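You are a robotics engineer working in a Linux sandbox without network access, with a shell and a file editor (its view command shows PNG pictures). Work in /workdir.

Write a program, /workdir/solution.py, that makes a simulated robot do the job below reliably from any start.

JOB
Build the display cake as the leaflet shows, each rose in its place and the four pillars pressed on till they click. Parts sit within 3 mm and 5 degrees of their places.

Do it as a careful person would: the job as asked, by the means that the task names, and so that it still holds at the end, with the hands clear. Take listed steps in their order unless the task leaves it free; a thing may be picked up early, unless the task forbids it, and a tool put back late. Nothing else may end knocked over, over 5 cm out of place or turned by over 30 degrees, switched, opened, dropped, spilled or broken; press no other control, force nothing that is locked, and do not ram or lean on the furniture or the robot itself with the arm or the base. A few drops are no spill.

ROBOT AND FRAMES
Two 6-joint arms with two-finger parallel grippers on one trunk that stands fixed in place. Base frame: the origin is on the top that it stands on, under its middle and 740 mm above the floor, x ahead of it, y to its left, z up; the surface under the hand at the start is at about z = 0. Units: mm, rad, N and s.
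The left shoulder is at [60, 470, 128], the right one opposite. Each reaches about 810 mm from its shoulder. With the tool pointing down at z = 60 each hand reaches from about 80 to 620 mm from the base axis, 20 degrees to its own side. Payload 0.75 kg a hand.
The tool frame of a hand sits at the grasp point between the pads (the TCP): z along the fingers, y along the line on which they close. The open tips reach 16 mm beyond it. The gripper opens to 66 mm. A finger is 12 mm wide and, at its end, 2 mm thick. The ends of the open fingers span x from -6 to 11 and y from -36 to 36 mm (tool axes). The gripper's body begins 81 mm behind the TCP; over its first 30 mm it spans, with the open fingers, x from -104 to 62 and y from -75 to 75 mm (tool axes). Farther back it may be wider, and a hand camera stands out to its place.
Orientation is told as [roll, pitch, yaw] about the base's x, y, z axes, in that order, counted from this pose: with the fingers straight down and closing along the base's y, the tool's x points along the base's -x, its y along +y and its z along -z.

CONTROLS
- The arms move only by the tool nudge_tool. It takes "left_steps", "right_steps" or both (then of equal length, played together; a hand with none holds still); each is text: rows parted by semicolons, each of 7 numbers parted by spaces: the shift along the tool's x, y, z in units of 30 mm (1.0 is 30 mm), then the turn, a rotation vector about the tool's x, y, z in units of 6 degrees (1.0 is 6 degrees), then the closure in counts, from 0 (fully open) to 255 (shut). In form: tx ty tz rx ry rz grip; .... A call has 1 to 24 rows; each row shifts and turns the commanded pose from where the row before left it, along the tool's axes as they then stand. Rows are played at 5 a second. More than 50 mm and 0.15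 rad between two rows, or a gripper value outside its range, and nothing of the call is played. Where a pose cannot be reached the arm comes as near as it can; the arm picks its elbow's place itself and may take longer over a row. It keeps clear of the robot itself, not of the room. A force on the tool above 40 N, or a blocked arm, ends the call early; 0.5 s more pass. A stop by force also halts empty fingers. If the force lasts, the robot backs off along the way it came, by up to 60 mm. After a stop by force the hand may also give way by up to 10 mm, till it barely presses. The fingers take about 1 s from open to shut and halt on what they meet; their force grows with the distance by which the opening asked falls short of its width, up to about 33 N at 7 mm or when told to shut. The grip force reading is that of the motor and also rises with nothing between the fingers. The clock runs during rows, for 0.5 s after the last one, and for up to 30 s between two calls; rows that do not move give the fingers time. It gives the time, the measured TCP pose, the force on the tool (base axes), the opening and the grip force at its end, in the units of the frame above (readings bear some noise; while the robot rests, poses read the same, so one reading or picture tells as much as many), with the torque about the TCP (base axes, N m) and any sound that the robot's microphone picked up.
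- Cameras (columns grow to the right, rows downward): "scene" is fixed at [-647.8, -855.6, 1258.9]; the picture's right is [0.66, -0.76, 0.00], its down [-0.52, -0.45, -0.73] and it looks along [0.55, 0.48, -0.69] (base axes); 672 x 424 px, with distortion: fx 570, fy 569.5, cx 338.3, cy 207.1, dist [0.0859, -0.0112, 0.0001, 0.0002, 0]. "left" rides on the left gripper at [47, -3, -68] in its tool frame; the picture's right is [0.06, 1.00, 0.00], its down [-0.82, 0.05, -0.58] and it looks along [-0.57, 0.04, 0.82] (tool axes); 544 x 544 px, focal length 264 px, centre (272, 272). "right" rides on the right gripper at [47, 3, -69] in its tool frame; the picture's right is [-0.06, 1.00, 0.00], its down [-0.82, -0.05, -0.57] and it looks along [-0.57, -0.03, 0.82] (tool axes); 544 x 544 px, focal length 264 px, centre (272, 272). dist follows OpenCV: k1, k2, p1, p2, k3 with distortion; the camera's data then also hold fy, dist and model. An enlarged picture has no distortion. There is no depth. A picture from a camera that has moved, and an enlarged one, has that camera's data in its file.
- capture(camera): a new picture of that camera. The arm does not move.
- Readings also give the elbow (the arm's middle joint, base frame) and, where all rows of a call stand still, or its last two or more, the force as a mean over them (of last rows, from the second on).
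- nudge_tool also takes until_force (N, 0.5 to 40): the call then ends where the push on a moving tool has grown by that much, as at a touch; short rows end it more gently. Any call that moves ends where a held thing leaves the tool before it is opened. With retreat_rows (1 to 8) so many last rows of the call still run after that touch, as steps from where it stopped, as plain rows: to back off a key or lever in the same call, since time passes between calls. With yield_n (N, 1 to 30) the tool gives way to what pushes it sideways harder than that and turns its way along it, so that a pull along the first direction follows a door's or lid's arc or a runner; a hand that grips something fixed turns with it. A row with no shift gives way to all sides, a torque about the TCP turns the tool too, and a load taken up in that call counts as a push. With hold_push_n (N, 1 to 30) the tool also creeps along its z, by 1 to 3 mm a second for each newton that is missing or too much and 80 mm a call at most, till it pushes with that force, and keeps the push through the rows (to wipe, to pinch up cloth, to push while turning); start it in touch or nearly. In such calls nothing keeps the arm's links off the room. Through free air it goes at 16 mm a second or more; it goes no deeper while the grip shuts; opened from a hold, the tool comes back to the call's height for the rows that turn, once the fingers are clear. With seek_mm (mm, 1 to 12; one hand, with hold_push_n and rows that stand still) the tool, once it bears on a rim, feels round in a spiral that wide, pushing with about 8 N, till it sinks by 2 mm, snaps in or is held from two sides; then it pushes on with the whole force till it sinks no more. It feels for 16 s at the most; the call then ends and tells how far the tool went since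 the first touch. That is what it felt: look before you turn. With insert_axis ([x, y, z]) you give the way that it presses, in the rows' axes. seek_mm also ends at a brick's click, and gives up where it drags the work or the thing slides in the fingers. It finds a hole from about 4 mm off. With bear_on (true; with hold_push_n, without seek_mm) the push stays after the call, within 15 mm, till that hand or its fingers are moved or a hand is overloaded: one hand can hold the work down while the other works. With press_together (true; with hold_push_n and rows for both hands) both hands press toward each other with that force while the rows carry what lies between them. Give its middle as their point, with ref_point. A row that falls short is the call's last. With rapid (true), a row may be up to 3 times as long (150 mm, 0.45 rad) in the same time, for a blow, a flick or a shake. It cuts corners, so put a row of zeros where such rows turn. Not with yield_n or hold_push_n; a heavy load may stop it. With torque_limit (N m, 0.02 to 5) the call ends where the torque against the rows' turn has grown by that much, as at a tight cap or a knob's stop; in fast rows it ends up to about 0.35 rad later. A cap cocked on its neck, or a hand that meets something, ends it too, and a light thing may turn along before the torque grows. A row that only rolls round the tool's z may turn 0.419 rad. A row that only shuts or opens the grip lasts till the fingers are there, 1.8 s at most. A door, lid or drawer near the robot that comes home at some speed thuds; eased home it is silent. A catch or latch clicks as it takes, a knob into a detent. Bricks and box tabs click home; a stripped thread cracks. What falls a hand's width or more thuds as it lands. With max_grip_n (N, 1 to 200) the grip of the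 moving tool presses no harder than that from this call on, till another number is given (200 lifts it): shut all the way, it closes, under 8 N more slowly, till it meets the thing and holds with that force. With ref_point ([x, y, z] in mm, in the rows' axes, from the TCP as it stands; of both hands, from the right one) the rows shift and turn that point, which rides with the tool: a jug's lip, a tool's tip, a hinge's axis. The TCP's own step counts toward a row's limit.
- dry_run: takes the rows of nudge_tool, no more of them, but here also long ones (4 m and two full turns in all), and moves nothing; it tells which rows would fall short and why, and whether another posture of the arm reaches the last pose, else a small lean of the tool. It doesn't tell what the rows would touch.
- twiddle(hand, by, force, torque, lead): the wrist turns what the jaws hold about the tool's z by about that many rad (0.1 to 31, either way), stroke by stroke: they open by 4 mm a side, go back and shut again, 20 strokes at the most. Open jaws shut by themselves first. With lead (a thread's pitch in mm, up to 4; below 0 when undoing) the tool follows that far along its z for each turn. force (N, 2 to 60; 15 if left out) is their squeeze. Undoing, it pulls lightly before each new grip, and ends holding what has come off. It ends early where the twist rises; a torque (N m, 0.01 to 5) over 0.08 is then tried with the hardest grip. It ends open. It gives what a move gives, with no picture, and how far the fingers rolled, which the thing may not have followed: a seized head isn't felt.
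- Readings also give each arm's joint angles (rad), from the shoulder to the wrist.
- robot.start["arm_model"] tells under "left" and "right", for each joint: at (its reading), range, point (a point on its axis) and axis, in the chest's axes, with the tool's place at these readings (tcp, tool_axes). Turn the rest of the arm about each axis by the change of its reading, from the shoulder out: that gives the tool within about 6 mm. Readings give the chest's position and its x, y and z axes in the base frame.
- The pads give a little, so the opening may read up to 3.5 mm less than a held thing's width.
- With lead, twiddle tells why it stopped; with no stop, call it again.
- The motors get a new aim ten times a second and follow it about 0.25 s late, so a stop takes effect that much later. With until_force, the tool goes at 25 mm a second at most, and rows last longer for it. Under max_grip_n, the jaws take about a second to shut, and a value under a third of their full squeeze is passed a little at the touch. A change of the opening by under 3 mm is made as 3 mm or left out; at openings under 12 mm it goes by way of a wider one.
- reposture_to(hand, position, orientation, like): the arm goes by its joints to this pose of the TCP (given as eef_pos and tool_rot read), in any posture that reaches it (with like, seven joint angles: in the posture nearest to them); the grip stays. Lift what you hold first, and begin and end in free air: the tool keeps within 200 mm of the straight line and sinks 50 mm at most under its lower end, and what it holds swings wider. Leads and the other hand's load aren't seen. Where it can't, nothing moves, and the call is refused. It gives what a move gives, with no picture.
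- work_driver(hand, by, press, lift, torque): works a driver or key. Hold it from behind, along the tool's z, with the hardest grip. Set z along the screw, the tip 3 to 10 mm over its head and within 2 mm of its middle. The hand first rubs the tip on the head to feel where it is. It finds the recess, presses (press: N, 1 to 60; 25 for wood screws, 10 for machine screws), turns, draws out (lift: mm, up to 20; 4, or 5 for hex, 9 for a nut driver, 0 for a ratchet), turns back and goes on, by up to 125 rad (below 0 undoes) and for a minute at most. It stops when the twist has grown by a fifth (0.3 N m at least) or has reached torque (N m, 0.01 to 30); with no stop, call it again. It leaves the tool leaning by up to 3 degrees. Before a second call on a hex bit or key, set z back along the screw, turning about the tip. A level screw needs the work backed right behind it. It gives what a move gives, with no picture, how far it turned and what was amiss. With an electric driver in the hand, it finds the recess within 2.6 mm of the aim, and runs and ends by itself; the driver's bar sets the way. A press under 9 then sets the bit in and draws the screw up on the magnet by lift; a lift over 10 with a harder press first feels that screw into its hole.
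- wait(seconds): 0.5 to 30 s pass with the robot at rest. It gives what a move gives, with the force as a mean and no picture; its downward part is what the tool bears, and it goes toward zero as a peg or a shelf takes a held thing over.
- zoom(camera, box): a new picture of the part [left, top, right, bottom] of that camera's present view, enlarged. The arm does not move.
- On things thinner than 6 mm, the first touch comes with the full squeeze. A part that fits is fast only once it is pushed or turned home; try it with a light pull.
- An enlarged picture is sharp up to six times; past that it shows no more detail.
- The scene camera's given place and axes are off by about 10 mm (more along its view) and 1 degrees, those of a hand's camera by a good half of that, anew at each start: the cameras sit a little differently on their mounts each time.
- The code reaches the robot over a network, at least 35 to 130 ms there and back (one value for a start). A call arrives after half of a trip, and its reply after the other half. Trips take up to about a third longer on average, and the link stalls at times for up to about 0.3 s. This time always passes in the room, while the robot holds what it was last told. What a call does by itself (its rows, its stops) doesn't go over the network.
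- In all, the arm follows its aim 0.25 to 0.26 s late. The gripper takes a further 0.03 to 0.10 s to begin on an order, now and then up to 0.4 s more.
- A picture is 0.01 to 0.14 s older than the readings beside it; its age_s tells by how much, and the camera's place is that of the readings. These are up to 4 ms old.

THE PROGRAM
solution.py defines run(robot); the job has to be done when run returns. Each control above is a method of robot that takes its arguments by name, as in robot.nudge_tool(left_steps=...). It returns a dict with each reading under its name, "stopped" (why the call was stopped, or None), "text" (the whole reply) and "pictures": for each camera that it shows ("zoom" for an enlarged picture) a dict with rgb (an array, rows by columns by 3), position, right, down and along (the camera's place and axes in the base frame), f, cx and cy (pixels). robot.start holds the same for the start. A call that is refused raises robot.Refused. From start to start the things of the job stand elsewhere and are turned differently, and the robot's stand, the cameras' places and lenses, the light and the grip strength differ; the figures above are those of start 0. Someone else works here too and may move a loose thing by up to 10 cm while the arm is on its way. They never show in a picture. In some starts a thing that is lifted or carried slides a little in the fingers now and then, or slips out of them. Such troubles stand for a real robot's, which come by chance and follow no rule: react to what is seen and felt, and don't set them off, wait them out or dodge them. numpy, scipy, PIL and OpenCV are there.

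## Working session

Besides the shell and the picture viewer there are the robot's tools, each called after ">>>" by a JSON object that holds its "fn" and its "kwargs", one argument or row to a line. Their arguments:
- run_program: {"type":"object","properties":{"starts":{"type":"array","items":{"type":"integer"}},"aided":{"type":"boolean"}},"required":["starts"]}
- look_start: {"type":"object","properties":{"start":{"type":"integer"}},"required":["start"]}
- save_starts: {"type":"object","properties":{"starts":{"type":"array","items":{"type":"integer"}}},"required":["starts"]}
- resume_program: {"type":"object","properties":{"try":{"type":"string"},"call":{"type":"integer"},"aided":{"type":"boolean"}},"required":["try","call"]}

Start 0 reads:
clock: 0.0
left_eef_pos: [292.2, 199.4, 281.4]
left_tool_rot: [0.01, 0.007, -0.006]
left_contact_force: [-0.9, -0.1, -0.9]
left_moment: [0.01, 0.05, 0.01]
left_opening: 66.1
left_gripper_force: 0.1
left_joint angles: [0.862, 0.014, 0.0, 1.375, -0.002, 1.765, 0.857]
left_elbow: [102.0, 421.2, 426.8]
right_eef_pos: [279.9, -71.1, 273.2]
right_tool_rot: [-0.016, 0.007, 0.003]
right_contact_force: [0.4, -0.1, 1.0]
right_moment: [0.04, -0.03, 0.01]
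right_opening: 66.1
right_gripper_force: 0.1
right_joint angles: [1.066, 0.408, 0.0, 0.845, 0.0, 1.904, 1.063]
right_elbow: [144.0, -318.1, 379.9]
chest position: [0.0, 0.2, 127.9]
chest axes: [[1.0, -0.0002, 0.0], [0.0002, 1.0, 0.0], [0.0, 0.0, 1.0]]
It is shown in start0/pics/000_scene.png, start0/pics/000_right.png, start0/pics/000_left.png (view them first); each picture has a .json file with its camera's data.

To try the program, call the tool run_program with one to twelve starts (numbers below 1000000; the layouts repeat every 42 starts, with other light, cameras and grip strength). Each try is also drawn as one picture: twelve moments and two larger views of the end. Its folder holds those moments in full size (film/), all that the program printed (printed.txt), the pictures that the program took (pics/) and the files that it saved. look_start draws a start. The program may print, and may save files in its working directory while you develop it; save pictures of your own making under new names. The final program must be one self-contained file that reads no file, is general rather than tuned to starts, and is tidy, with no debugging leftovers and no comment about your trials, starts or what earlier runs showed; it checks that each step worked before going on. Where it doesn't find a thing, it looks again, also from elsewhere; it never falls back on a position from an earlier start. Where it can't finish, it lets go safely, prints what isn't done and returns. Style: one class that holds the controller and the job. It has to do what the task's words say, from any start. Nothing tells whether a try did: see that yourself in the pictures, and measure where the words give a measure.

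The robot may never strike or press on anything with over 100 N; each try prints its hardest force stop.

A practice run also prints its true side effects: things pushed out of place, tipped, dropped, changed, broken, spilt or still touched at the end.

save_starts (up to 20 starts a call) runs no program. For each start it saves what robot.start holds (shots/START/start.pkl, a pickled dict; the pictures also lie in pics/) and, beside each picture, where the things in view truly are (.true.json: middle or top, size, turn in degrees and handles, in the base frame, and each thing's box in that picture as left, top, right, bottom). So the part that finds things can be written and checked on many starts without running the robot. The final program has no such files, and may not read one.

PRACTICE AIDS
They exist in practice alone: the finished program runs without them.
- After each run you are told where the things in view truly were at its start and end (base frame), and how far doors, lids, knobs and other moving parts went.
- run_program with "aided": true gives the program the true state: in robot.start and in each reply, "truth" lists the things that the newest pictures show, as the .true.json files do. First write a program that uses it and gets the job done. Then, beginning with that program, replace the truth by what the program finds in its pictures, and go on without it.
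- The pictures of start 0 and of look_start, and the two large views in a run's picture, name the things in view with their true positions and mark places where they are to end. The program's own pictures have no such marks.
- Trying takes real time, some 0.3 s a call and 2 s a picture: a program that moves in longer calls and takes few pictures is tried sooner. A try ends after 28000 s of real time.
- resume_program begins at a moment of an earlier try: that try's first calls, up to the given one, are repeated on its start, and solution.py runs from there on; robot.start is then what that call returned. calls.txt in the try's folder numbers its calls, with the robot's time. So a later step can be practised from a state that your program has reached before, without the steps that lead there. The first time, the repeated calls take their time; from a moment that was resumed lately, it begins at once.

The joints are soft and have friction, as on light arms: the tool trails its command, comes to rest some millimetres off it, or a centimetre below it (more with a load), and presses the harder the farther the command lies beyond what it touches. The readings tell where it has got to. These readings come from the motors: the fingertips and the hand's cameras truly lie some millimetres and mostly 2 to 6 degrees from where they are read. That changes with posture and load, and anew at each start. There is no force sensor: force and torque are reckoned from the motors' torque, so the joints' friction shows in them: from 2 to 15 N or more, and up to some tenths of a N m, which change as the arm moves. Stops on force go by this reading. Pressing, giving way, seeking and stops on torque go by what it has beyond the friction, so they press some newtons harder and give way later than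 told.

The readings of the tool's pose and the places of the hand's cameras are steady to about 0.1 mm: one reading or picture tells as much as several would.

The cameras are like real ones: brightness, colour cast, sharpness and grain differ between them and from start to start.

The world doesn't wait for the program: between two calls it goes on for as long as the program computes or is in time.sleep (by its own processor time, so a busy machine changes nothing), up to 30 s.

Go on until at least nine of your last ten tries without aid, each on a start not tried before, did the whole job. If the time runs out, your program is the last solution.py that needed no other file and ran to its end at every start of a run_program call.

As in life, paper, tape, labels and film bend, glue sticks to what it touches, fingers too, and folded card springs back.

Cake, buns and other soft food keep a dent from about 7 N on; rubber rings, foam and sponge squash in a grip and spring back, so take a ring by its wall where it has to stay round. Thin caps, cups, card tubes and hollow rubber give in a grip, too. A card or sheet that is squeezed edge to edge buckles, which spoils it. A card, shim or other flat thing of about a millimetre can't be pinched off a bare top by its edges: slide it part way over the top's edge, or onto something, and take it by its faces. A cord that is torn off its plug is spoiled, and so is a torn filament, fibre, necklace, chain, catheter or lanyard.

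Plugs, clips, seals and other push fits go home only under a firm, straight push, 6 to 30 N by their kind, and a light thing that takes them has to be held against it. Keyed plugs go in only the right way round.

```bash
cd /workdir; ls -laR . | head -50; for f in start0/pics/*.json; do echo $f; cat $f; echo; done; nproc; free -g; python3 -V
```

```text
.:
total 16
drwxr-xr-x  4 agent agent 4096 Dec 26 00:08 .
drwxr-xr-x 22 root  root  4096 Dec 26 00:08 ..
drwxr-xr-x  2 agent agent 4096 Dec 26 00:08 pics
drwxr-xr-x  3 agent agent 4096 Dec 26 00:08 start0

./pics:
total 8
drwxr-xr-x 2 agent agent 4096 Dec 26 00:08 .
drwxr-xr-x 4 agent agent 4096 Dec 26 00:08 ..

./start0:
total 12
drwxr-xr-x 3 agent agent 4096 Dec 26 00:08 .
drwxr-xr-x 4 agent agent 4096 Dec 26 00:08 ..
drwxr-xr-x 2 agent agent 4096 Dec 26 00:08 pics

./start0/pics:
total 1080
drwxr-xr-x 2 agent agent   4096 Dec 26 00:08 .
drwxr-xr-x 3 agent agent   4096 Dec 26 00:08 ..
-rw-r--r-- 1 agent agent    195 Jan  1  1970 000_left.json
-rw-r--r-- 1 agent agent 309281 Jan  1  1970 000_left.png
-rw-r--r-- 1 agent agent    197 Jan  1  1970 000_right.json
-rw-r--r-- 1 agent agent 343684 Jan  1  1970 000_right.png
-rw-r--r-- 1 agent agent    272 Jan  1  1970 000_scene.json
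-rw-r--r-- 1 agent agent 427380 Jan  1  1970 000_scene.png
start0/pics/000_left.json
{"position": [246.3, 195.9, 348.9], "right": [-0.0556, 0.9984, 0.0116], "down": [0.8216, 0.0391, 0.5688], "along": [0.5675, 0.0411, -0.8224], "f": 264.4, "cx": 272.0, "cy": 272.0, "age_s": 0.086}
start0/pics/000_right.json
{"position": [233.7, -68.2, 341.7], "right": [0.0558, 0.9983, -0.0155], "down": [0.8217, -0.0372, 0.5688], "along": [0.5673, -0.0445, -0.8224], "f": 264.4, "cx": 272.0, "cy": 272.0, "age_s": 0.099}
start0/pics/000_scene.json
{"position": [-647.8, -855.6, 1258.9], "right": [0.6552, -0.7555, 0.0], "down": [-0.5179, -0.4491, -0.728], "along": [0.55, 0.477, -0.6855], "f": 570.0, "cx": 338.3, "cy": 207.1, "fy": 569.5, "dist": [0.0859, -0.0112, 0.0001, 0.0002, 0], "model": "radial", "age_s": 0.066}
2
               total        used        free      shared  buff/cache   available
Mem:               3           0           3           0           0           3
Swap:              0           0           0
Python 3.13.15
```

View /workdir/start0/pics/000_scene.png

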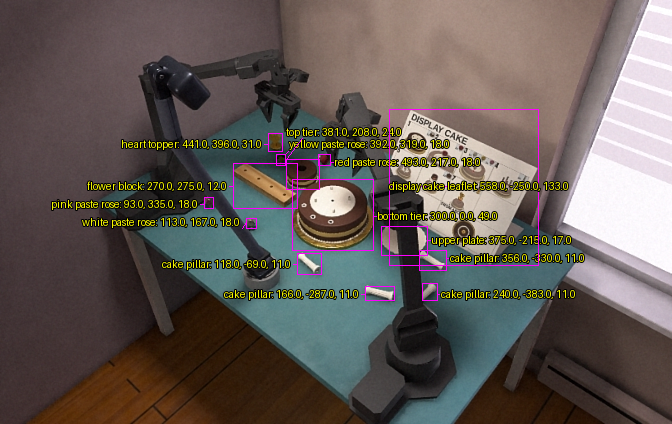

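View /workdir/start0/pics/000_left.png

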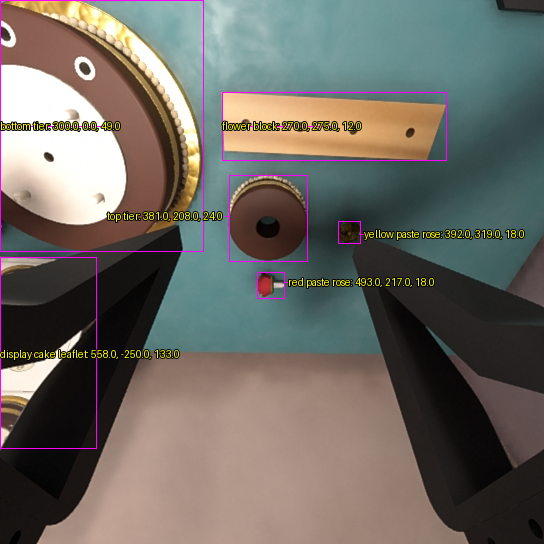

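View /workdir/start0/pics/000_right.png

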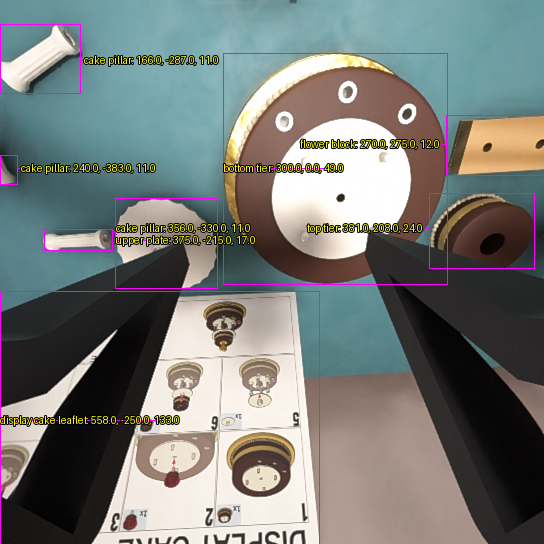

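>>> {"fn": "save_starts", "kwargs": {
  "starts": [0,1,2,3,4,5,6,7,8,9,10,11,12,13,14,15,16,17,18,19]
}}

```text
shots/0: start.pkl, pics/000_scene.true.json, pics/000_right.true.json, pics/000_left.true.json
shots/1: start.pkl, pics/000_scene.true.json, pics/000_right.true.json, pics/000_left.true.json
shots/2: start.pkl, pics/000_scene.true.json, pics/000_right.true.json, pics/000_left.true.json
shots/3: start.pkl, pics/000_scene.true.json, pics/000_right.true.json, pics/000_left.true.json
shots/4: start.pkl, pics/000_scene.true.json, pics/000_right.true.json, pics/000_left.true.json
shots/5: start.pkl, pics/000_scene.true.json, pics/000_right.true.json, pics/000_left.true.json
shots/6: start.pkl, pics/000_scene.true.json, pics/000_right.true.json, pics/000_left.true.json
shots/7: start.pkl, pics/000_scene.true.json, pics/000_right.true.json, pics/000_left.true.json
shots/8: start.pkl, pics/000_scene.true.json, pics/000_right.true.json, pics/000_left.true.json
shots/9: start.pkl, pics/000_scene.true.json, pics/000_right.true.json, pics/000_left.true.json
shots/10: start.pkl, pics/000_scene.true.json, pics/000_right.true.json, pics/000_left.true.json
shots/11: start.pkl, 
shots/12: start.pkl, pics/000_scene.true.json, pics/000_right.true.json, pics/000_left.true.json
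shots/13: start.pkl, pics/000_scene.true.json, pics/000_right.true.json, pics/000_left.true.json
shots/14: start.pkl, pics/000_scene.true.json, pics/000_right.true.json, pics/000_left.true.json
shots/15: start.pkl, pics/000_scene.true.json, pics/000_right.true.json, pics/000_left.true.json
shots/16: start.pkl, pics/000_scene.true.json, pics/000_right.true.json, pics/000_left.true.json
shots/17: start.pkl, pics/000_scene.true.json, pics/000_right.true.json, pics/000_left.true.json
shots/18: start.pkl, pics/000_scene.true.json, pics/000_right.true.json, pics/000_left.true.json
shots/19: start.pkl, pics/000_scene.true.json, pics/000_right.true.json, pics/000_left.true.json
```

>>> {"fn": "look_start", "kwargs": {
  "start": 1
}}

```text
clock: 0.0
left_eef_pos: [270.6, 100.1, 289.9]
left_tool_rot: [0.014, 0.009, -0.005]
left_contact_force: [-0.3, -0.3, 0.2]
left_moment: [-0.01, -0.03, 0.0]
left_opening: 65.9
left_gripper_force: 0.0
left_joint angles: [1.054, 0.291, 0.0, 0.97, 0.002, 1.895, 1.047]
left_elbow: [130.9, 345.9, 398.0]
right_eef_pos: [328.4, -129.2, 243.0]
right_tool_rot: [-0.012, 0.008, 0.004]
right_contact_force: [0.4, 0.5, -0.5]
right_moment: [0.04, -0.02, 0.02]
right_opening: 65.9
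right_gripper_force: 0.0
right_joint angles: [0.904, 0.279, 0.0, 1.148, 0.0, 1.73, 0.899]
right_elbow: [147.3, -359.9, 400.1]
chest position: [-0.2, 0.0, 127.9]
chest axes: [[1.0, 0.0, 0.0], [0.0, 1.0, 0.0], [0.0, 0.0, 1.0]]
pictures: runs/002_start1/pics/000_scene.png, runs/002_start1/pics/000_right.png, runs/002_start1/pics/000_left.png
```

```bash
cd /workdir; ls shots/0 shots/0/pics shots/11 shots/11/pics; cat shots/0/pics/000_scene.true.json; echo; python3 -c "
import pickle
s=pickle.load(open('shots/0/start.pkl','rb'))
for k,v in s.items():
    if k=='pictures':
        for c,p in v.items():
            print(c,{a:(b.shape if a=='rgb' else b) for a,b in p.items()})
    else: print(k,repr(v))
"; pip list 2>/dev/null
```

```text
shots/0:
pics
start.pkl

shots/0/pics:
000_left.json
000_left.png
000_left.true.json
000_right.json
000_right.png
000_right.true.json
000_scene.json
000_scene.png
000_scene.true.json

shots/11:
pics
start.pkl

shots/11/pics:
000_left.json
000_left.png
000_right.json
000_right.png
000_scene.json
000_scene.png
{"time_s": 0.0, "things": [{"name": "bottom tier", "centre": [300.0, 0.0, 49.0], "size": [250.0, 246.0, 98.0], "yaw": -90.0, "tilt": 0, "foot_top_z": [0.0, 98.0], "box": [292, 179, 373, 250]}, {"name": "red paste rose", "centre": [493.0, 217.0, 18.0], "size": [37.0, 37.0, 43.0], "yaw": -178.0, "tilt": 90, "foot_top_z": [-6.0, 43.0], "box": [318, 154, 330, 165]}, {"name": "pink paste rose", "centre": [93.0, 335.0, 18.0], "size": [28.0, 28.0, 36.0], "yaw": 123.0, "tilt": 0, "foot_top_z": [0.0, 36.0], "box": [204, 197, 213, 208]}, {"name": "yellow paste rose", "centre": [392.0, 319.0, 18.0], "size": [28.0, 28.0, 36.0], "yaw": 120.0, "tilt": 0, "foot_top_z": [0.0, 36.0], "box": [276, 154, 285, 165]}, {"name": "white paste rose", "centre": [113.0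, 167.0, 18.0], "size": [28.0, 28.0, 36.0], "yaw": 11.0, "tilt": 0, "foot_top_z": [0.0, 36.0], "box": [246, 218, 256, 228]}, {"name": "upper plate", "centre": [375.0, -215.0, 17.0], "size": [134.0, 134.0, 34.0], "yaw": -90.0, "tilt": 0, "foot_top_z": [0.0, 34.0], "box": [381, 226, 427, 255]}, {"name": "top tier", "centre": [381.0, 208.0, 24.0], "size": [100.0, 100.0, 48.0], "yaw": -85.0, "tilt": 0, "foot_top_z": [0.0, 48.0], "box": [286, 159, 319, 189]}, {"name": "heart topper", "centre": [441.0, 396.0, 31.0], "size": [45.0, 42.0, 62.0], "yaw": -65.0, "tilt": 0, "foot_top_z": [0.0, 62.0], "box": [268, 133, 282, 151]}, {"name": "cake pillar", "centre": [118.0, -69.0, 11.0], "size": [24.0, 24.0, 75.0], "yaw": 83.0, "tilt": 91, "foot_top_z": [-1.0, 24.0], "box": [297, 253, 321, 274]}, {"name": "cake pillar", "centre": [356.0, -330.0, 11.0], "size": [24.0, 24.0, 75.0], "yaw": -90.0, "tilt": 91, "foot_top_z": [-1.0, 24.0], "box": [419, 250, 446, 270]}, {"name": "cake pillar", "centre": [240.0, -383.0, 11.0], "size": [24.0, 24.0, 75.0], "yaw": 177.0, "tilt": 91, "foot_top_z": [-1.0, 24.0], "box": [422, 283, 437, 300]}, {"name": "cake pillar", "centre": [166.0, -287.0, 11.0], "size": [24.0, 24.0, 75.0], "yaw": 112.0, "tilt": 91, "foot_top_z": [-1.0, 24.0], "box": [365, 286, 394, 300]}, {"name": "flower block", "centre": [270.0, 275.0, 12.0], "size": [240.0, 56.0, 24.0], "yaw": -90.0, "tilt": 0, "foot_top_z": [0.0, 24.0], "box": [233, 163, 297, 208]}, {"name": "display cake leaflet", "centre": [558.0, -250.0, 133.0], "size": [420.0, 193.0, 265.0], "yaw": -91.0, "tilt": 0, "foot_top_z": [0.0, 265.0], "box": [389, 109, 538, 265]}]}
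stopped None
text 'clock: 0.0\nleft_eef_pos: [292.2, 199.4, 281.4]\nleft_tool_rot: [0.01, 0.007, -0.006]\nleft_contact_force: [-0.9, -0.1, -0.9]\nleft_moment: [0.01, 0.05, 0.01]\nleft_opening: 66.1\nleft_gripper_force: 0.1\nleft_joint angles: [0.862, 0.014, 0.0, 1.375, -0.002, 1.765, 0.857]\nleft_elbow: [102.0, 421.2, 426.8]\nright_eef_pos: [279.9, -71.1, 273.2]\nright_tool_rot: [-0.016, 0.007, 0.003]\nright_contact_force: [0.4, -0.1, 1.0]\nright_moment: [0.04, -0.03, 0.01]\nright_opening: 66.1\nright_gripper_force: 0.1\nright_joint angles: [1.066, 0.408, 0.0, 0.845, 0.0, 1.904, 1.063]\nright_elbow: [144.0, -318.1, 379.9]\nchest position: [0.0, 0.2, 127.9]\nchest axes: [[1.0, -0.0002, 0.0], [0.0002, 1.0, 0.0], [0.0, 0.0, 1.0]]'
clock 0.0
left_eef_pos [292.2, 199.4, 281.4]
left_tool_rot [0.01, 0.007, -0.006]
left_contact_force [-0.9, -0.1, -0.9]
left_moment [0.01, 0.05, 0.01]
left_opening 66.1
left_gripper_force 0.1
left_joint angles [0.862, 0.014, 0.0, 1.375, -0.002, 1.765, 0.857]
left_elbow [102.0, 421.2, 426.8]
right_eef_pos [279.9, -71.1, 273.2]
right_tool_rot [-0.016, 0.007, 0.003]
right_contact_force [0.4, -0.1, 1.0]
right_moment [0.04, -0.03, 0.01]
right_opening 66.1
right_gripper_force 0.1
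right_joint angles [1.066, 0.408, 0.0, 0.845, 0.0, 1.904, 1.063]
right_elbow [144.0, -318.1, 379.9]
chest position [0.0, 0.2, 127.9]
chest axes [[1.0, -0.0002, 0.0], [0.0002, 1.0, 0.0], [0.0, 0.0, 1.0]]
scene {'position': array([-647.8, -855.6, 1258.9]), 'right': array([ 0.6552, -0.7555,  0.    ]), 'down': array([-0.5179, -0.4491, -0.728 ]), 'along': array([ 0.55  ,  0.477 , -0.6855]), 'f': 570.0, 'cx': 338.3, 'cy': 207.1, 'fy': 569.5, 'dist': array([ 0.0859, -0.0112,  0.0001,  0.0002,  0.    ]), 'model': 'radial', 'age_s': 0.066, 'rgb': (424, 672, 3)}
right {'position': array([233.7, -68.2, 341.7]), 'right': array([ 0.0558,  0.9983, -0.0155]), 'down': array([ 0.8217, -0.0372,  0.5688]), 'along': array([ 0.5673, -0.0445, -0.8224]), 'f': 264.4, 'cx': 272.0, 'cy': 272.0, 'age_s': 0.099, 'rgb': (544, 544, 3)}
left {'position': array([246.3, 195.9, 348.9]), 'right': array([-0.0556,  0.9984,  0.0116]), 'down': array([0.8216, 0.0391, 0.5688]), 'along': array([ 0.5675,  0.0411, -0.8224]), 'f': 264.4, 'cx': 272.0, 'cy': 272.0, 'age_s': 0.086, 'rgb': (544, 544, 3)}
arm_model {'left': {'at': [0.86272, 0.01449, 0.0, 1.37514, -0.00157, 1.7654, 0.85731], 'range': [[-3.05433, 3.05433], [-1.81514, 1.22173], [0.0, 0.0], [0.03491, 3.10669], [-3.05433, 3.05433], [-1.8326, 2.19911], [-3.05433, 3.05433]], 'point': [[60.0, 470.0, -48.0], [60.0, 470.0, 0.0], [60.0, 470.0, 0.0], [101.6, 421.5, 299.1], [229.5, 272.0, 335.2], [293.5, 197.3, 353.2], [292.7, 198.5, 248.4]], 'axis': [[0.0, 0.0, -1.0], [0.7596, 0.6504, 0.0], [0.0, 0.0, 0.0], [0.7596, 0.6504, 0.0], [-0.6398, 0.7472, -0.1801], [0.7594, 0.6506, 0.0016], [0.0075, -0.0112, 0.9999]], 'slides': [False, False, False, False, False, False, False], 'tcp': [292.1, 199.6, 153.5], 'tool_axes': [[-1.0, 0.0042, 0.0068], [0.0043, 0.9999, 0.0112], [-0.0067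, 0.0112, -0.9999]]}, 'right': {'at': [1.06727, 0.40876, 0.0, 0.84491, 0.0, 1.90468, 1.06273], 'range': [[-3.05433, 3.05433], [-1.81514, 1.22173], [0.0, 0.0], [0.03491, 3.10669], [-3.05433, 3.05433], [-1.8326, 2.19911], [-3.05433, 3.05433]], 'point': [[60.0, -470.0, -48.0], [60.0, -470.0, 0.0], [60.0, -470.0, 0.0], [143.9, -317.7, 251.6], [235.6, -151.2, 314.0], [281.5, -68.0, 345.2], [280.6, -69.6, 240.4]], 'axis': [[0.0, 0.0, 1.0], [-0.8759, 0.4826, 0.0], [0.0, 0.0, 0.0], [-0.8759, 0.4826, 0.0], [0.4585, 0.8322, 0.3117], [-0.8758, 0.4826, -0.0001], [-0.0081, -0.0149, -0.9999]], 'slides': [False, False, False, False, False, False, False], 'tcp': [279.9, -71.0, 145.4], 'tool_axes': [[-1.0, -0.0036, 0.0074], [-0.0037, 0.9999, -0.0149], [-0.0073, -0.0149, -0.9999]]}}
```

View /workdir/runs/002_start1/pics/000_scene.png

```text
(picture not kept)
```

```bash
cd /workdir; cat > solution.py <<'EOF'
import numpy as np
from PIL import Image
def run(robot):
    def z(cam, box, name):
        r = robot.zoom(camera=cam, box=box)
        p = r["pictures"]["zoom"]
        print(name, p["rgb"].shape, {k:v for k,v in p.items() if k!='rgb'})
        print(r["text"])
    z("scene",[385,95,600,310],"leaf")
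    z("scene",[420,100,530,210],"leaf")
    z("scene",[480,130,600,240],"leaf")
    z("scene",[385,160,500,275],"leaf")
    z("scene",[440,200,560,310],"leaf")
    z("scene",[210,110,340,230],"roses")
    z("scene",[280,170,450,300],"cake")
    z("scene",[280,260,480,360],"pillars")
EOF
python3 - <<'EOF'
import json,glob
for s in range(20):
    try: t=json.load(open(f'/workdir/shots/{s}/pics/000_scene.true.json'))
    except Exception as e: print(s,e); continue
    c=json.load(open(f'/workdir/shots/{s}/pics/000_scene.json'))
    print('==',s,c['position'],c['f'])
    for th in t['things']:
        print('   ',th['name'],th['centre'],th['size'],th['yaw'],th['tilt'], {k:v for k,v in th.items() if k not in('name','centre','size','yaw','tilt','box','foot_top_z')})
EOF
```

```text
== 0 [-647.8, -855.6, 1258.9] 570.0
    bottom tier [300.0, 0.0, 49.0] [250.0, 246.0, 98.0] -90.0 0 {}
    red paste rose [493.0, 217.0, 18.0] [37.0, 37.0, 43.0] -178.0 90 {}
    pink paste rose [93.0, 335.0, 18.0] [28.0, 28.0, 36.0] 123.0 0 {}
    yellow paste rose [392.0, 319.0, 18.0] [28.0, 28.0, 36.0] 120.0 0 {}
    white paste rose [113.0, 167.0, 18.0] [28.0, 28.0, 36.0] 11.0 0 {}
    upper plate [375.0, -215.0, 17.0] [134.0, 134.0, 34.0] -90.0 0 {}
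    top tier [381.0, 208.0, 24.0] [100.0, 100.0, 48.0] -85.0 0 {}
    heart topper [441.0, 396.0, 31.0] [45.0, 42.0, 62.0] -65.0 0 {}
    cake pillar [118.0, -69.0, 11.0] [24.0, 24.0, 75.0] 83.0 91 {}
    cake pillar [356.0, -330.0, 11.0] [24.0, 24.0, 75.0] -90.0 91 {}
    cake pillar [240.0, -383.0, 11.0] [24.0, 24.0, 75.0] 177.0 91 {}
    cake pillar [166.0, -287.0, 11.0] [24.0, 24.0, 75.0] 112.0 91 {}
    flower block [270.0, 275.0, 12.0] [240.0, 56.0, 24.0] -90.0 0 {}
    display cake leaflet [558.0, -250.0, 133.0] [420.0, 193.0, 265.0] -91.0 0 {}
== 1 [-236.9, -780.0, 1079.8] 570.0
    bottom tier [350.0, -50.0, 49.0] [250.0, 246.0, 98.0] -90.0 0 {}
    red paste rose [488.0, 269.0, 18.0] [37.0, 37.0, 43.0] -63.0 90 {}
    pink paste rose [169.0, 143.0, 18.0] [28.0, 28.0, 36.0] 45.0 0 {}
    yellow paste rose [394.0, 309.0, 18.0] [28.0, 28.0, 36.0] -60.0 0 {}
    white paste rose [572.0, 100.0, 18.0] [28.0, 28.0, 36.0] -11.0 0 {}
    upper plate [422.0, -259.0, 17.0] [134.0, 134.0, 34.0] -90.0 0 {}
    top tier [440.0, 158.0, 24.0] [100.0, 100.0, 48.0] -85.0 0 {}
    heart topper [390.0, 400.0, 31.0] [45.0, 42.0, 62.0] 144.0 0 {}
    cake pillar [160.0, -191.0, 11.0] [24.0, 24.0, 75.0] -5.0 91 {}
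    cake pillar [294.0, -335.0, 11.0] [24.0, 24.0, 75.0] 45.0 91 {}
    cake pillar [281.0, -262.0, 11.0] [24.0, 24.0, 75.0] 15.0 91 {}
    cake pillar [361.0, -449.0, 11.0] [24.0, 24.0, 75.0] 50.0 91 {}
    flower block [320.0, 225.0, 12.0] [240.0, 56.0, 24.0] -90.0 0 {}
    display cake leaflet [608.0, -287.0, 133.0] [420.0, 193.0, 265.0] -89.0 0 {}
== 2 [-229.4, -646.3, 679.1] 524.2
    bottom tier [350.0, 46.0, 49.0] [250.0, 246.0, 98.0] -91.0 0 {}
    red paste rose [370.0, 299.0, 22.0] [37.0, 37.0, 43.0] -146.0 180 {}
    pink paste rose [583.0, 383.0, 18.0] [28.0, 28.0, 36.0] -119.0 0 {}
    yellow paste rose [172.0, 259.0, 18.0] [28.0, 28.0, 36.0] 25.0 0 {}
    white paste rose [503.0, 402.0, 18.0] [28.0, 28.0, 36.0] -12.0 0 {}
    upper plate [415.0, -180.0, 17.0] [134.0, 134.0, 34.0] -104.0 0 {}
    top tier [553.0, 177.0, 24.0] [100.0, 100.0, 48.0] -4.0 0 {}
    heart topper [148.0, 335.0, 31.0] [45.0, 42.0, 62.0] 73.0 0 {}
    cake pillar [178.0, -180.0, 11.0] [24.0, 24.0, 75.0] -58.0 91 {}
    cake pillar [249.0, -250.0, 11.0] [24.0, 24.0, 75.0] -107.0 91 {}
    cake pillar [214.0, -376.0, 11.0] [24.0, 24.0, 75.0] -175.0 91 {}
    cake pillar [398.0, -349.0, 11.0] [24.0, 24.0, 75.0] 108.0 91 {}
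    flower block [320.0, 325.0, 12.0] [240.0, 56.0, 24.0] -90.0 0 {}
    display cake leaflet [628.0, -236.0, 133.0] [420.0, 193.0, 265.0] -89.0 0 {}
== 3 [-278.4, -941.6, 1061.0] 570.0
    bottom tier [300.0, -50.0, 49.0] [250.0, 246.0, 98.0] -90.0 0 {}
    red paste rose [239.0, 409.0, 22.0] [37.0, 37.0, 43.0] -124.0 180 {}
    pink paste rose [387.0, 130.0, 18.0] [28.0, 28.0, 36.0] -139.0 0 {}
    yellow paste rose [75.0, 226.0, 18.0] [28.0, 28.0, 36.0] -69.0 0 {}
    white paste rose [134.0, 111.0, 18.0] [28.0, 28.0, 36.0] 4.0 0 {}
    upper plate [375.0, -381.0, 17.0] [134.0, 134.0, 34.0] -90.0 0 {}
    top tier [515.0, 228.0, 24.0] [100.0, 100.0, 48.0] -21.0 0 {}
    heart topper [501.0, 11.0, 31.0] [45.0, 42.0, 62.0] -6.0 0 {}
    cake pillar [309.0, -510.0, 11.0] [24.0, 24.0, 75.0] 55.0 91 {}
    cake pillar [227.0, -330.0, 11.0] [24.0, 24.0, 75.0] -129.0 91 {}
    cake pillar [287.0, -234.0, 11.0] [24.0, 24.0, 75.0] -49.0 91 {}
    cake pillar [114.0, -217.0, 11.0] [24.0, 24.0, 75.0] 110.0 91 {}
    flower block [270.0, 225.0, 12.0] [240.0, 56.0, 24.0] -90.0 0 {}
    display cake leaflet [558.0, -273.0, 133.0] [420.0, 193.0, 265.0] -89.0 0 {}
== 4 [-329.9, -450.9, 892.0] 513.7
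    bottom tier [318.0, -49.0, 49.0] [250.0, 246.0, 98.0] -90.0 0 {}
    red paste rose [102.0, 117.0, 18.0] [37.0, 37.0, 43.0] 169.0 90 {}
    pink paste rose [341.0, 111.0, 18.0] [28.0, 28.0, 36.0] -8.0 0 {}
    yellow paste rose [497.0, 167.0, 18.0] [28.0, 28.0, 36.0] 75.0 0 {}
    white paste rose [108.0, 318.0, 18.0] [28.0, 28.0, 36.0] 61.0 0 {}
    upper plate [375.0, -265.0, 17.0] [134.0, 134.0, 34.0] -90.0 0 {}
    top tier [417.0, 368.0, 24.0] [100.0, 100.0, 48.0] 3.0 0 {}
    heart topper [370.0, 233.0, 31.0] [45.0, 42.0, 62.0] 102.0 0 {}
    cake pillar [237.0, -345.0, 11.0] [24.0, 24.0, 75.0] -94.0 91 {}
    cake pillar [73.0, -148.0, 11.0] [24.0, 24.0, 75.0] -53.0 91 {}
    cake pillar [391.0, -378.0, 11.0] [24.0, 24.0, 75.0] 81.0 91 {}
    cake pillar [320.0, -387.0, 11.0] [24.0, 24.0, 75.0] -102.0 91 {}
    flower block [270.0, 225.0, 12.0] [240.0, 56.0, 24.0] -90.0 0 {}
    display cake leaflet [567.0, -264.0, 133.0] [420.0, 193.0, 265.0] -91.0 0 {}
== 5 [-222.2, -627.2, 756.8] 491.7
    bottom tier [336.0, -66.0, 49.0] [250.0, 246.0, 98.0] -91.0 0 {}
    red paste rose [477.0, 339.0, 18.0] [37.0, 37.0, 43.0] -153.0 90 {}
    pink paste rose [128.0, -7.0, 18.0] [28.0, 28.0, 36.0] -84.0 0 {}
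    yellow paste rose [445.0, 439.0, 18.0] [28.0, 28.0, 36.0] -154.0 0 {}
    white paste rose [420.0, 283.0, 18.0] [28.0, 28.0, 36.0] -92.0 0 {}
    upper plate [431.0, -310.0, 17.0] [134.0, 134.0, 34.0] -75.0 0 {}
    top tier [469.0, 178.0, 24.0] [100.0, 100.0, 48.0] 114.0 0 {}
    heart topper [125.0, 269.0, 31.0] [45.0, 42.0, 62.0] -73.0 0 {}
    cake pillar [288.0, -255.0, 11.0] [24.0, 24.0, 75.0] 54.0 91 {}
    cake pillar [385.0, -468.0, 11.0] [24.0, 24.0, 75.0] -26.0 91 {}
    cake pillar [216.0, -333.0, 11.0] [24.0, 24.0, 75.0] 92.0 91 {}
    cake pillar [279.0, -506.0, 11.0] [24.0, 24.0, 75.0] 153.0 91 {}
    flower block [320.0, 225.0, 12.0] [240.0, 56.0, 24.0] -90.0 0 {}
    display cake leaflet [627.0, -302.0, 133.0] [420.0, 193.0, 265.0] -90.0 0 {}
== 6 [-457.7, -1034.3, 839.4] 570.0
    bottom tier [250.0, -50.0, 49.0] [250.0, 246.0, 98.0] -90.0 0 {}
    red paste rose [522.0, 328.0, 23.0] [37.0, 37.0, 43.0] -115.0 138 {}
    pink paste rose [312.0, 222.0, 18.0] [28.0, 28.0, 36.0] 81.0 0 {}
    yellow paste rose [123.0, 319.0, 18.0] [28.0, 28.0, 36.0] -115.0 0 {}
    white paste rose [454.0, 130.0, 18.0] [28.0, 28.0, 36.0] -162.0 0 {}
    upper plate [325.0, -265.0, 17.0] [134.0, 134.0, 34.0] -90.0 0 {}
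    top tier [335.0, 140.0, 24.0] [100.0, 100.0, 48.0] -90.0 0 {}
    heart topper [453.0, -26.0, 31.0] [45.0, 42.0, 62.0] 151.0 0 {}
    cake pillar [189.0, -370.0, 11.0] [24.0, 24.0, 75.0] 153.0 91 {}
    cake pillar [320.0, -389.0, 11.0] [24.0, 24.0, 75.0] -83.0 91 {}
    cake pillar [126.0, -252.0, 11.0] [24.0, 24.0, 75.0] 82.0 91 {}
    cake pillar [218.0, -496.0, 11.0] [24.0, 24.0, 75.0] -40.0 91 {}
    flower block [220.0, 225.0, 12.0] [240.0, 56.0, 24.0] -90.0 0 {}
    display cake leaflet [515.0, -300.0, 133.0] [420.0, 193.0, 265.0] -90.0 0 {}
== 7 [115.8, -279.2, 1036.8] 475.7
    bottom tier [323.0, -1.0, 49.0] [250.0, 246.0, 98.0] -87.0 0 {}
    red paste rose [254.0, 246.0, 18.0] [37.0, 37.0, 43.0] 24.0 90 {}
    pink paste rose [592.0, 191.0, 18.0] [28.0, 28.0, 36.0] 115.0 0 {}
    yellow paste rose [519.0, 259.0, 18.0] [28.0, 28.0, 36.0] 8.0 0 {}
    white paste rose [507.0, 361.0, 18.0] [28.0, 28.0, 36.0] 66.0 0 {}
    upper plate [415.0, -238.0, 17.0] [134.0, 134.0, 34.0] -104.0 0 {}
    top tier [422.0, 239.0, 24.0] [100.0, 100.0, 48.0] 13.0 0 {}
    heart topper [508.0, 65.0, 31.0] [45.0, 42.0, 62.0] -46.0 0 {}
    cake pillar [201.0, -168.0, 11.0] [24.0, 24.0, 75.0] -14.0 91 {}
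    cake pillar [309.0, -380.0, 11.0] [24.0, 24.0, 75.0] -156.0 91 {}
    cake pillar [221.0, -246.0, 11.0] [24.0, 24.0, 75.0] -164.0 91 {}
    cake pillar [464.0, -394.0, 11.0] [24.0, 24.0, 75.0] -13.0 91 {}
    flower block [320.0, 275.0, 12.0] [240.0, 56.0, 24.0] -90.0 0 {}
    display cake leaflet [623.0, -275.0, 133.0] [420.0, 193.0, 265.0] -92.0 0 {}
== 8 [-170.0, -566.8, 831.3] 471.4
    bottom tier [300.0, -50.0, 49.0] [250.0, 246.0, 98.0] -90.0 0 {}
    red paste rose [478.0, 258.0, 18.0] [37.0, 37.0, 43.0] 20.0 90 {}
    pink paste rose [365.0, 271.0, 18.0] [28.0, 28.0, 36.0] 29.0 0 {}
    yellow paste rose [501.0, 8.0, 18.0] [28.0, 28.0, 36.0] -171.0 0 {}
    white paste rose [600.0, 102.0, 18.0] [28.0, 28.0, 36.0] 92.0 0 {}
    upper plate [374.0, -273.0, 17.0] [134.0, 134.0, 34.0] -97.0 0 {}
    top tier [365.0, 153.0, 24.0] [100.0, 100.0, 48.0] -90.0 0 {}
    heart topper [347.0, 394.0, 31.0] [45.0, 42.0, 62.0] 115.0 0 {}
    cake pillar [400.0, -427.0, 11.0] [24.0, 24.0, 75.0] -99.0 91 {}
    cake pillar [180.0, -363.0, 11.0] [24.0, 24.0, 75.0] -79.0 91 {}
    cake pillar [166.0, -230.0, 11.0] [24.0, 24.0, 75.0] 20.0 91 {}
    cake pillar [250.0, -234.0, 11.0] [24.0, 24.0, 75.0] 128.0 91 {}
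    flower block [270.0, 225.0, 12.0] [240.0, 56.0, 24.0] -90.0 0 {}
    display cake leaflet [575.0, -318.0, 133.0] [420.0, 193.0, 265.0] -92.0 0 {}
== 9 [91.2, -783.6, 858.6] 457.4
    bottom tier [368.0, -62.0, 49.0] [250.0, 246.0, 98.0] -92.0 0 {}
    red paste rose [266.0, 326.0, 18.0] [37.0, 37.0, 43.0] -84.0 90 {}
    pink paste rose [553.0, 107.0, 18.0] [28.0, 28.0, 36.0] -45.0 0 {}
    yellow paste rose [86.0, 218.0, 18.0] [28.0, 28.0, 36.0] -89.0 0 {}
    white paste rose [190.0, 324.0, 18.0] [28.0, 28.0, 36.0] 139.0 0 {}
    upper plate [429.0, -415.0, 17.0] [134.0, 134.0, 34.0] 7.0 0 {}
    top tier [430.0, 147.0, 24.0] [100.0, 100.0, 48.0] -88.0 0 {}
    heart topper [415.0, 332.0, 31.0] [45.0, 42.0, 62.0] -63.0 0 {}
    cake pillar [295.0, -233.0, 11.0] [24.0, 24.0, 75.0] -15.0 91 {}
    cake pillar [244.0, -325.0, 11.0] [24.0, 24.0, 75.0] 16.0 91 {}
    cake pillar [211.0, -470.0, 11.0] [24.0, 24.0, 75.0] 45.0 91 {}
    cake pillar [455.0, -244.0, 11.0] [24.0, 24.0, 75.0] -173.0 91 {}
    flower block [328.0, 238.0, 12.0] [240.0, 56.0, 24.0] -86.0 0 {}
    display cake leaflet [623.0, -262.0, 133.0] [420.0, 193.0, 265.0] -88.0 0 {}
== 10 [98.5, -757.9, 810.7] 447.5
    bottom tier [350.0, -50.0, 49.0] [250.0, 246.0, 98.0] -90.0 0 {}
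    red paste rose [582.0, 74.0, 18.0] [37.0, 37.0, 43.0] -82.0 90 {}
    pink paste rose [199.0, 158.0, 18.0] [28.0, 28.0, 36.0] 133.0 0 {}
    yellow paste rose [238.0, 280.0, 18.0] [28.0, 28.0, 36.0] -19.0 0 {}
    white paste rose [532.0, -15.0, 18.0] [28.0, 28.0, 36.0] -87.0 0 {}
    upper plate [436.0, -261.0, 17.0] [134.0, 134.0, 34.0] -91.0 0 {}
    top tier [426.0, 160.0, 24.0] [100.0, 100.0, 48.0] -94.0 0 {}
    heart topper [598.0, 262.0, 31.0] [45.0, 42.0, 62.0] -159.0 0 {}
    cake pillar [289.0, -445.0, 11.0] [24.0, 24.0, 75.0] -137.0 91 {}
    cake pillar [248.0, -225.0, 11.0] [24.0, 24.0, 75.0] 129.0 91 {}
    cake pillar [212.0, -313.0, 11.0] [24.0, 24.0, 75.0] 168.0 91 {}
    cake pillar [436.0, -397.0, 11.0] [24.0, 24.0, 75.0] 5.0 91 {}
    flower block [320.0, 225.0, 12.0] [240.0, 56.0, 24.0] -90.0 0 {}
    display cake leaflet [626.0, -316.0, 133.0] [420.0, 193.0, 265.0] -90.0 0 {}
11 [Errno 2] No such file or directory: '/workdir/shots/11/pics/000_scene.true.json'
== 12 [-405.9, -1120.2, 1193.3] 570.0
    bottom tier [350.0, 50.0, 49.0] [250.0, 246.0, 98.0] -90.0 0 {}
    red paste rose [341.0, 466.0, 22.0] [37.0, 37.0, 43.0] -3.0 180 {}
    pink paste rose [502.0, 430.0, 18.0] [28.0, 28.0, 36.0] 167.0 0 {}
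    yellow paste rose [509.0, 113.0, 18.0] [28.0, 28.0, 36.0] 57.0 0 {}
    white paste rose [506.0, 357.0, 18.0] [28.0, 28.0, 36.0] -122.0 0 {}
    upper plate [419.0, -175.0, 17.0] [134.0, 134.0, 34.0] -87.0 0 {}
    top tier [466.0, 262.0, 24.0] [100.0, 100.0, 48.0] -82.0 0 {}
    heart topper [428.0, 472.0, 31.0] [45.0, 42.0, 62.0] -42.0 0 {}
    cake pillar [343.0, -390.0, 11.0] [24.0, 24.0, 75.0] -109.0 91 {}
    cake pillar [415.0, -299.0, 11.0] [24.0, 24.0, 75.0] 156.0 91 {}
    cake pillar [238.0, -220.0, 11.0] [24.0, 24.0, 75.0] -150.0 91 {}
    cake pillar [234.0, -345.0, 11.0] [24.0, 24.0, 75.0] -43.0 91 {}
    flower block [320.0, 325.0, 12.0] [240.0, 56.0, 24.0] -90.0 0 {}
    display cake leaflet [619.0, -144.0, 133.0] [420.0, 193.0, 265.0] -92.0 0 {}
== 13 [-60.9, 443.6, 961.1] 372.7
    bottom tier [314.0, -62.0, 49.0] [250.0, 246.0, 98.0] -85.0 0 {}
    red paste rose [472.0, 266.0, 18.0] [37.0, 37.0, 43.0] 84.0 90 {}
    pink paste rose [209.0, 141.0, 18.0] [28.0, 28.0, 36.0] 0.0 0 {}
    yellow paste rose [138.0, 298.0, 18.0] [28.0, 28.0, 36.0] 103.0 0 {}
    white paste rose [190.0, 228.0, 18.0] [28.0, 28.0, 36.0] 97.0 0 {}
    upper plate [401.0, -471.0, 17.0] [134.0, 134.0, 34.0] -148.0 0 {}
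    top tier [566.0, 129.0, 24.0] [100.0, 100.0, 48.0] 20.0 0 {}
    heart topper [520.0, 283.0, 31.0] [45.0, 42.0, 62.0] -105.0 0 {}
    cake pillar [120.0, -339.0, 11.0] [24.0, 24.0, 75.0] 148.0 91 {}
    cake pillar [284.0, -295.0, 11.0] [24.0, 24.0, 75.0] -83.0 91 {}
    cake pillar [468.0, -339.0, 11.0] [24.0, 24.0, 75.0] 166.0 91 {}
    cake pillar [229.0, -437.0, 11.0] [24.0, 24.0, 75.0] 28.0 91 {}
    flower block [320.0, 225.0, 12.0] [240.0, 56.0, 24.0] -90.0 0 {}
    display cake leaflet [631.0, -290.0, 133.0] [420.0, 193.0, 265.0] -90.0 0 {}
== 14 [-194.1, -856.6, 1074.3] 570.0
    bottom tier [350.0, -50.0, 49.0] [250.0, 246.0, 98.0] -90.0 0 {}
    red paste rose [445.0, 320.0, 18.0] [37.0, 37.0, 43.0] 160.0 90 {}
    pink paste rose [149.0, 222.0, 18.0] [28.0, 28.0, 36.0] -153.0 0 {}
    yellow paste rose [373.0, 389.0, 18.0] [28.0, 28.0, 36.0] -71.0 0 {}
    white paste rose [172.0, 137.0, 18.0] [28.0, 28.0, 36.0] -16.0 0 {}
    upper plate [381.0, -261.0, 17.0] [134.0, 134.0, 34.0] -89.0 0 {}
    top tier [515.0, 174.0, 24.0] [100.0, 100.0, 48.0] -175.0 0 {}
    heart topper [516.0, 283.0, 31.0] [45.0, 42.0, 62.0] 39.0 0 {}
    cake pillar [205.0, -342.0, 11.0] [24.0, 24.0, 75.0] -73.0 91 {}
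    cake pillar [271.0, -381.0, 11.0] [24.0, 24.0, 75.0] 87.0 91 {}
    cake pillar [415.0, -472.0, 11.0] [24.0, 24.0, 75.0] 173.0 91 {}
    cake pillar [434.0, -378.0, 11.0] [24.0, 24.0, 75.0] 26.0 91 {}
    flower block [320.0, 225.0, 12.0] [240.0, 56.0, 24.0] -90.0 0 {}
    display cake leaflet [631.0, -291.0, 133.0] [420.0, 193.0, 265.0] -91.0 0 {}
== 15 [-351.0, -577.4, 565.7] 536.8
    bottom tier [250.0, 50.0, 49.0] [250.0, 246.0, 98.0] -90.0 0 {}
    red paste rose [476.0, 250.0, 18.0] [37.0, 37.0, 43.0] -100.0 90 {}
    pink paste rose [299.0, 409.0, 18.0] [28.0, 28.0, 36.0] -32.0 0 {}
    yellow paste rose [524.0, 270.0, 18.0] [28.0, 28.0, 36.0] -77.0 0 {}
    white paste rose [324.0, 484.0, 18.0] [28.0, 28.0, 36.0] 75.0 0 {}
    upper plate [307.0, -191.0, 17.0] [134.0, 134.0, 34.0] -123.0 0 {}
    top tier [322.0, 247.0, 24.0] [100.0, 100.0, 48.0] -89.0 0 {}
    heart topper [85.0, 312.0, 31.0] [45.0, 42.0, 62.0] 48.0 0 {}
    cake pillar [99.0, -256.0, 11.0] [24.0, 24.0, 75.0] 118.0 91 {}
    cake pillar [340.0, -394.0, 11.0] [24.0, 24.0, 75.0] 36.0 91 {}
    cake pillar [33.0, -144.0, 11.0] [24.0, 24.0, 75.0] -161.0 91 {}
    cake pillar [201.0, -393.0, 11.0] [24.0, 24.0, 75.0] -82.0 91 {}
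    display cake leaflet [516.0, -244.0, 133.0] [420.0, 193.0, 265.0] -91.0 0 {}
    flower block [220.0, 325.0, 12.0] [240.0, 56.0, 24.0] -90.0 0 {}
== 16 [10.9, -530.2, 954.9] 407.2
    bottom tier [350.0, -50.0, 49.0] [250.0, 246.0, 98.0] -90.0 0 {}
    red paste rose [391.0, 210.0, 18.0] [37.0, 37.0, 43.0] -115.0 90 {}
    pink paste rose [542.0, -8.0, 18.0] [28.0, 28.0, 36.0] 62.0 0 {}
    yellow paste rose [318.0, 414.0, 18.0] [28.0, 28.0, 36.0] -54.0 0 {}
    white paste rose [110.0, 109.0, 18.0] [28.0, 28.0, 36.0] -141.0 0 {}
    upper plate [425.0, -265.0, 17.0] [134.0, 134.0, 34.0] -90.0 0 {}
    top tier [537.0, 215.0, 24.0] [100.0, 100.0, 48.0] 60.0 0 {}
    heart topper [156.0, 248.0, 31.0] [45.0, 42.0, 62.0] 96.0 0 {}
    cake pillar [125.0, -272.0, 11.0] [24.0, 24.0, 75.0] -162.0 91 {}
    cake pillar [276.0, -385.0, 11.0] [24.0, 24.0, 75.0] 145.0 91 {}
    cake pillar [440.0, -378.0, 11.0] [24.0, 24.0, 75.0] 106.0 91 {}
    cake pillar [138.0, -156.0, 11.0] [24.0, 24.0, 75.0] 131.0 91 {}
    flower block [320.0, 225.0, 12.0] [240.0, 56.0, 24.0] -90.0 0 {}
    display cake leaflet [614.0, -332.0, 133.0] [420.0, 193.0, 265.0] -89.0 0 {}
== 17 [-452.5, -749.5, 1113.5] 570.0
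    bottom tier [338.0, -53.0, 49.0] [250.0, 246.0, 98.0] -90.0 0 {}
    red paste rose [463.0, 293.0, 18.0] [37.0, 37.0, 43.0] -22.0 90 {}
    pink paste rose [145.0, 292.0, 18.0] [28.0, 28.0, 36.0] -24.0 0 {}
    yellow paste rose [541.0, 36.0, 18.0] [28.0, 28.0, 36.0] 37.0 0 {}
    white paste rose [441.0, 235.0, 18.0] [28.0, 28.0, 36.0] -129.0 0 {}
    upper plate [404.0, -273.0, 17.0] [134.0, 134.0, 34.0] -173.0 0 {}
    top tier [435.0, 140.0, 24.0] [100.0, 100.0, 48.0] -90.0 0 {}
    heart topper [289.0, 446.0, 31.0] [45.0, 42.0, 62.0] 126.0 0 {}
    cake pillar [141.0, -296.0, 11.0] [24.0, 24.0, 75.0] 169.0 91 {}
    cake pillar [172.0, -144.0, 11.0] [24.0, 24.0, 75.0] -75.0 91 {}
    cake pillar [280.0, -383.0, 11.0] [24.0, 24.0, 75.0] 100.0 91 {}
    cake pillar [345.0, -514.0, 11.0] [24.0, 24.0, 75.0] -80.0 91 {}
    flower block [320.0, 225.0, 12.0] [240.0, 56.0, 24.0] -90.0 0 {}
    display cake leaflet [609.0, -357.0, 133.0] [420.0, 193.0, 265.0] -89.0 0 {}
== 18 [-311.8, -1246.4, 1230.4] 570.0
    bottom tier [350.0, -50.0, 49.0] [250.0, 246.0, 98.0] -90.0 0 {}
    red paste rose [258.0, 380.0, 18.0] [37.0, 37.0, 43.0] 140.0 90 {}
    pink paste rose [139.0, 273.0, 18.0] [28.0, 28.0, 36.0] -155.0 0 {}
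    yellow paste rose [402.0, 234.0, 18.0] [28.0, 28.0, 36.0] -7.0 0 {}
    white paste rose [413.0, 298.0, 18.0] [28.0, 28.0, 36.0] -84.0 0 {}
    upper plate [425.0, -265.0, 17.0] [134.0, 134.0, 34.0] -90.0 0 {}
    top tier [496.0, 144.0, 24.0] [100.0, 100.0, 48.0] -92.0 0 {}
    heart topper [98.0, 54.0, 31.0] [45.0, 42.0, 62.0] -31.0 0 {}
    cake pillar [401.0, -477.0, 11.0] [24.0, 24.0, 75.0] -26.0 91 {}
    cake pillar [299.0, -230.0, 11.0] [24.0, 24.0, 75.0] 138.0 91 {}
    cake pillar [434.0, -378.0, 11.0] [24.0, 24.0, 75.0] -76.0 91 {}
    cake pillar [192.0, -224.0, 11.0] [24.0, 24.0, 75.0] -179.0 91 {}
    flower block [320.0, 225.0, 12.0] [240.0, 56.0, 24.0] -90.0 0 {}
    display cake leaflet [620.0, -247.0, 133.0] [420.0, 193.0, 265.0] -89.0 0 {}
== 19 [38.5, 370.7, 892.4] 452.8
    bottom tier [350.0, -50.0, 49.0] [250.0, 246.0, 98.0] -90.0 0 {}
    red paste rose [421.0, 186.0, 18.0] [37.0, 37.0, 43.0] -162.0 90 {}
    pink paste rose [179.0, 263.0, 18.0] [28.0, 28.0, 36.0] -84.0 0 {}
    yellow paste rose [497.0, 210.0, 18.0] [28.0, 28.0, 36.0] 175.0 0 {}
    white paste rose [452.0, 270.0, 18.0] [28.0, 28.0, 36.0] -59.0 0 {}
    upper plate [424.0, -275.0, 17.0] [134.0, 134.0, 34.0] -84.0 0 {}
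    top tier [575.0, 58.0, 24.0] [100.0, 100.0, 48.0] -69.0 0 {}
    heart topper [218.0, 190.0, 31.0] [45.0, 42.0, 62.0] -21.0 0 {}
    cake pillar [240.0, -481.0, 11.0] [24.0, 24.0, 75.0] 113.0 91 {}
    cake pillar [262.0, -228.0, 11.0] [24.0, 24.0, 75.0] -157.0 91 {}
    cake pillar [262.0, -366.0, 11.0] [24.0, 24.0, 75.0] 152.0 91 {}
    cake pillar [403.0, -490.0, 11.0] [24.0, 24.0, 75.0] -95.0 91 {}
    flower block [320.0, 225.0, 12.0] [240.0, 56.0, 24.0] -90.0 0 {}
    display cake leaflet [624.0, -290.0, 133.0] [420.0, 193.0, 265.0] -90.0 0 {}
```

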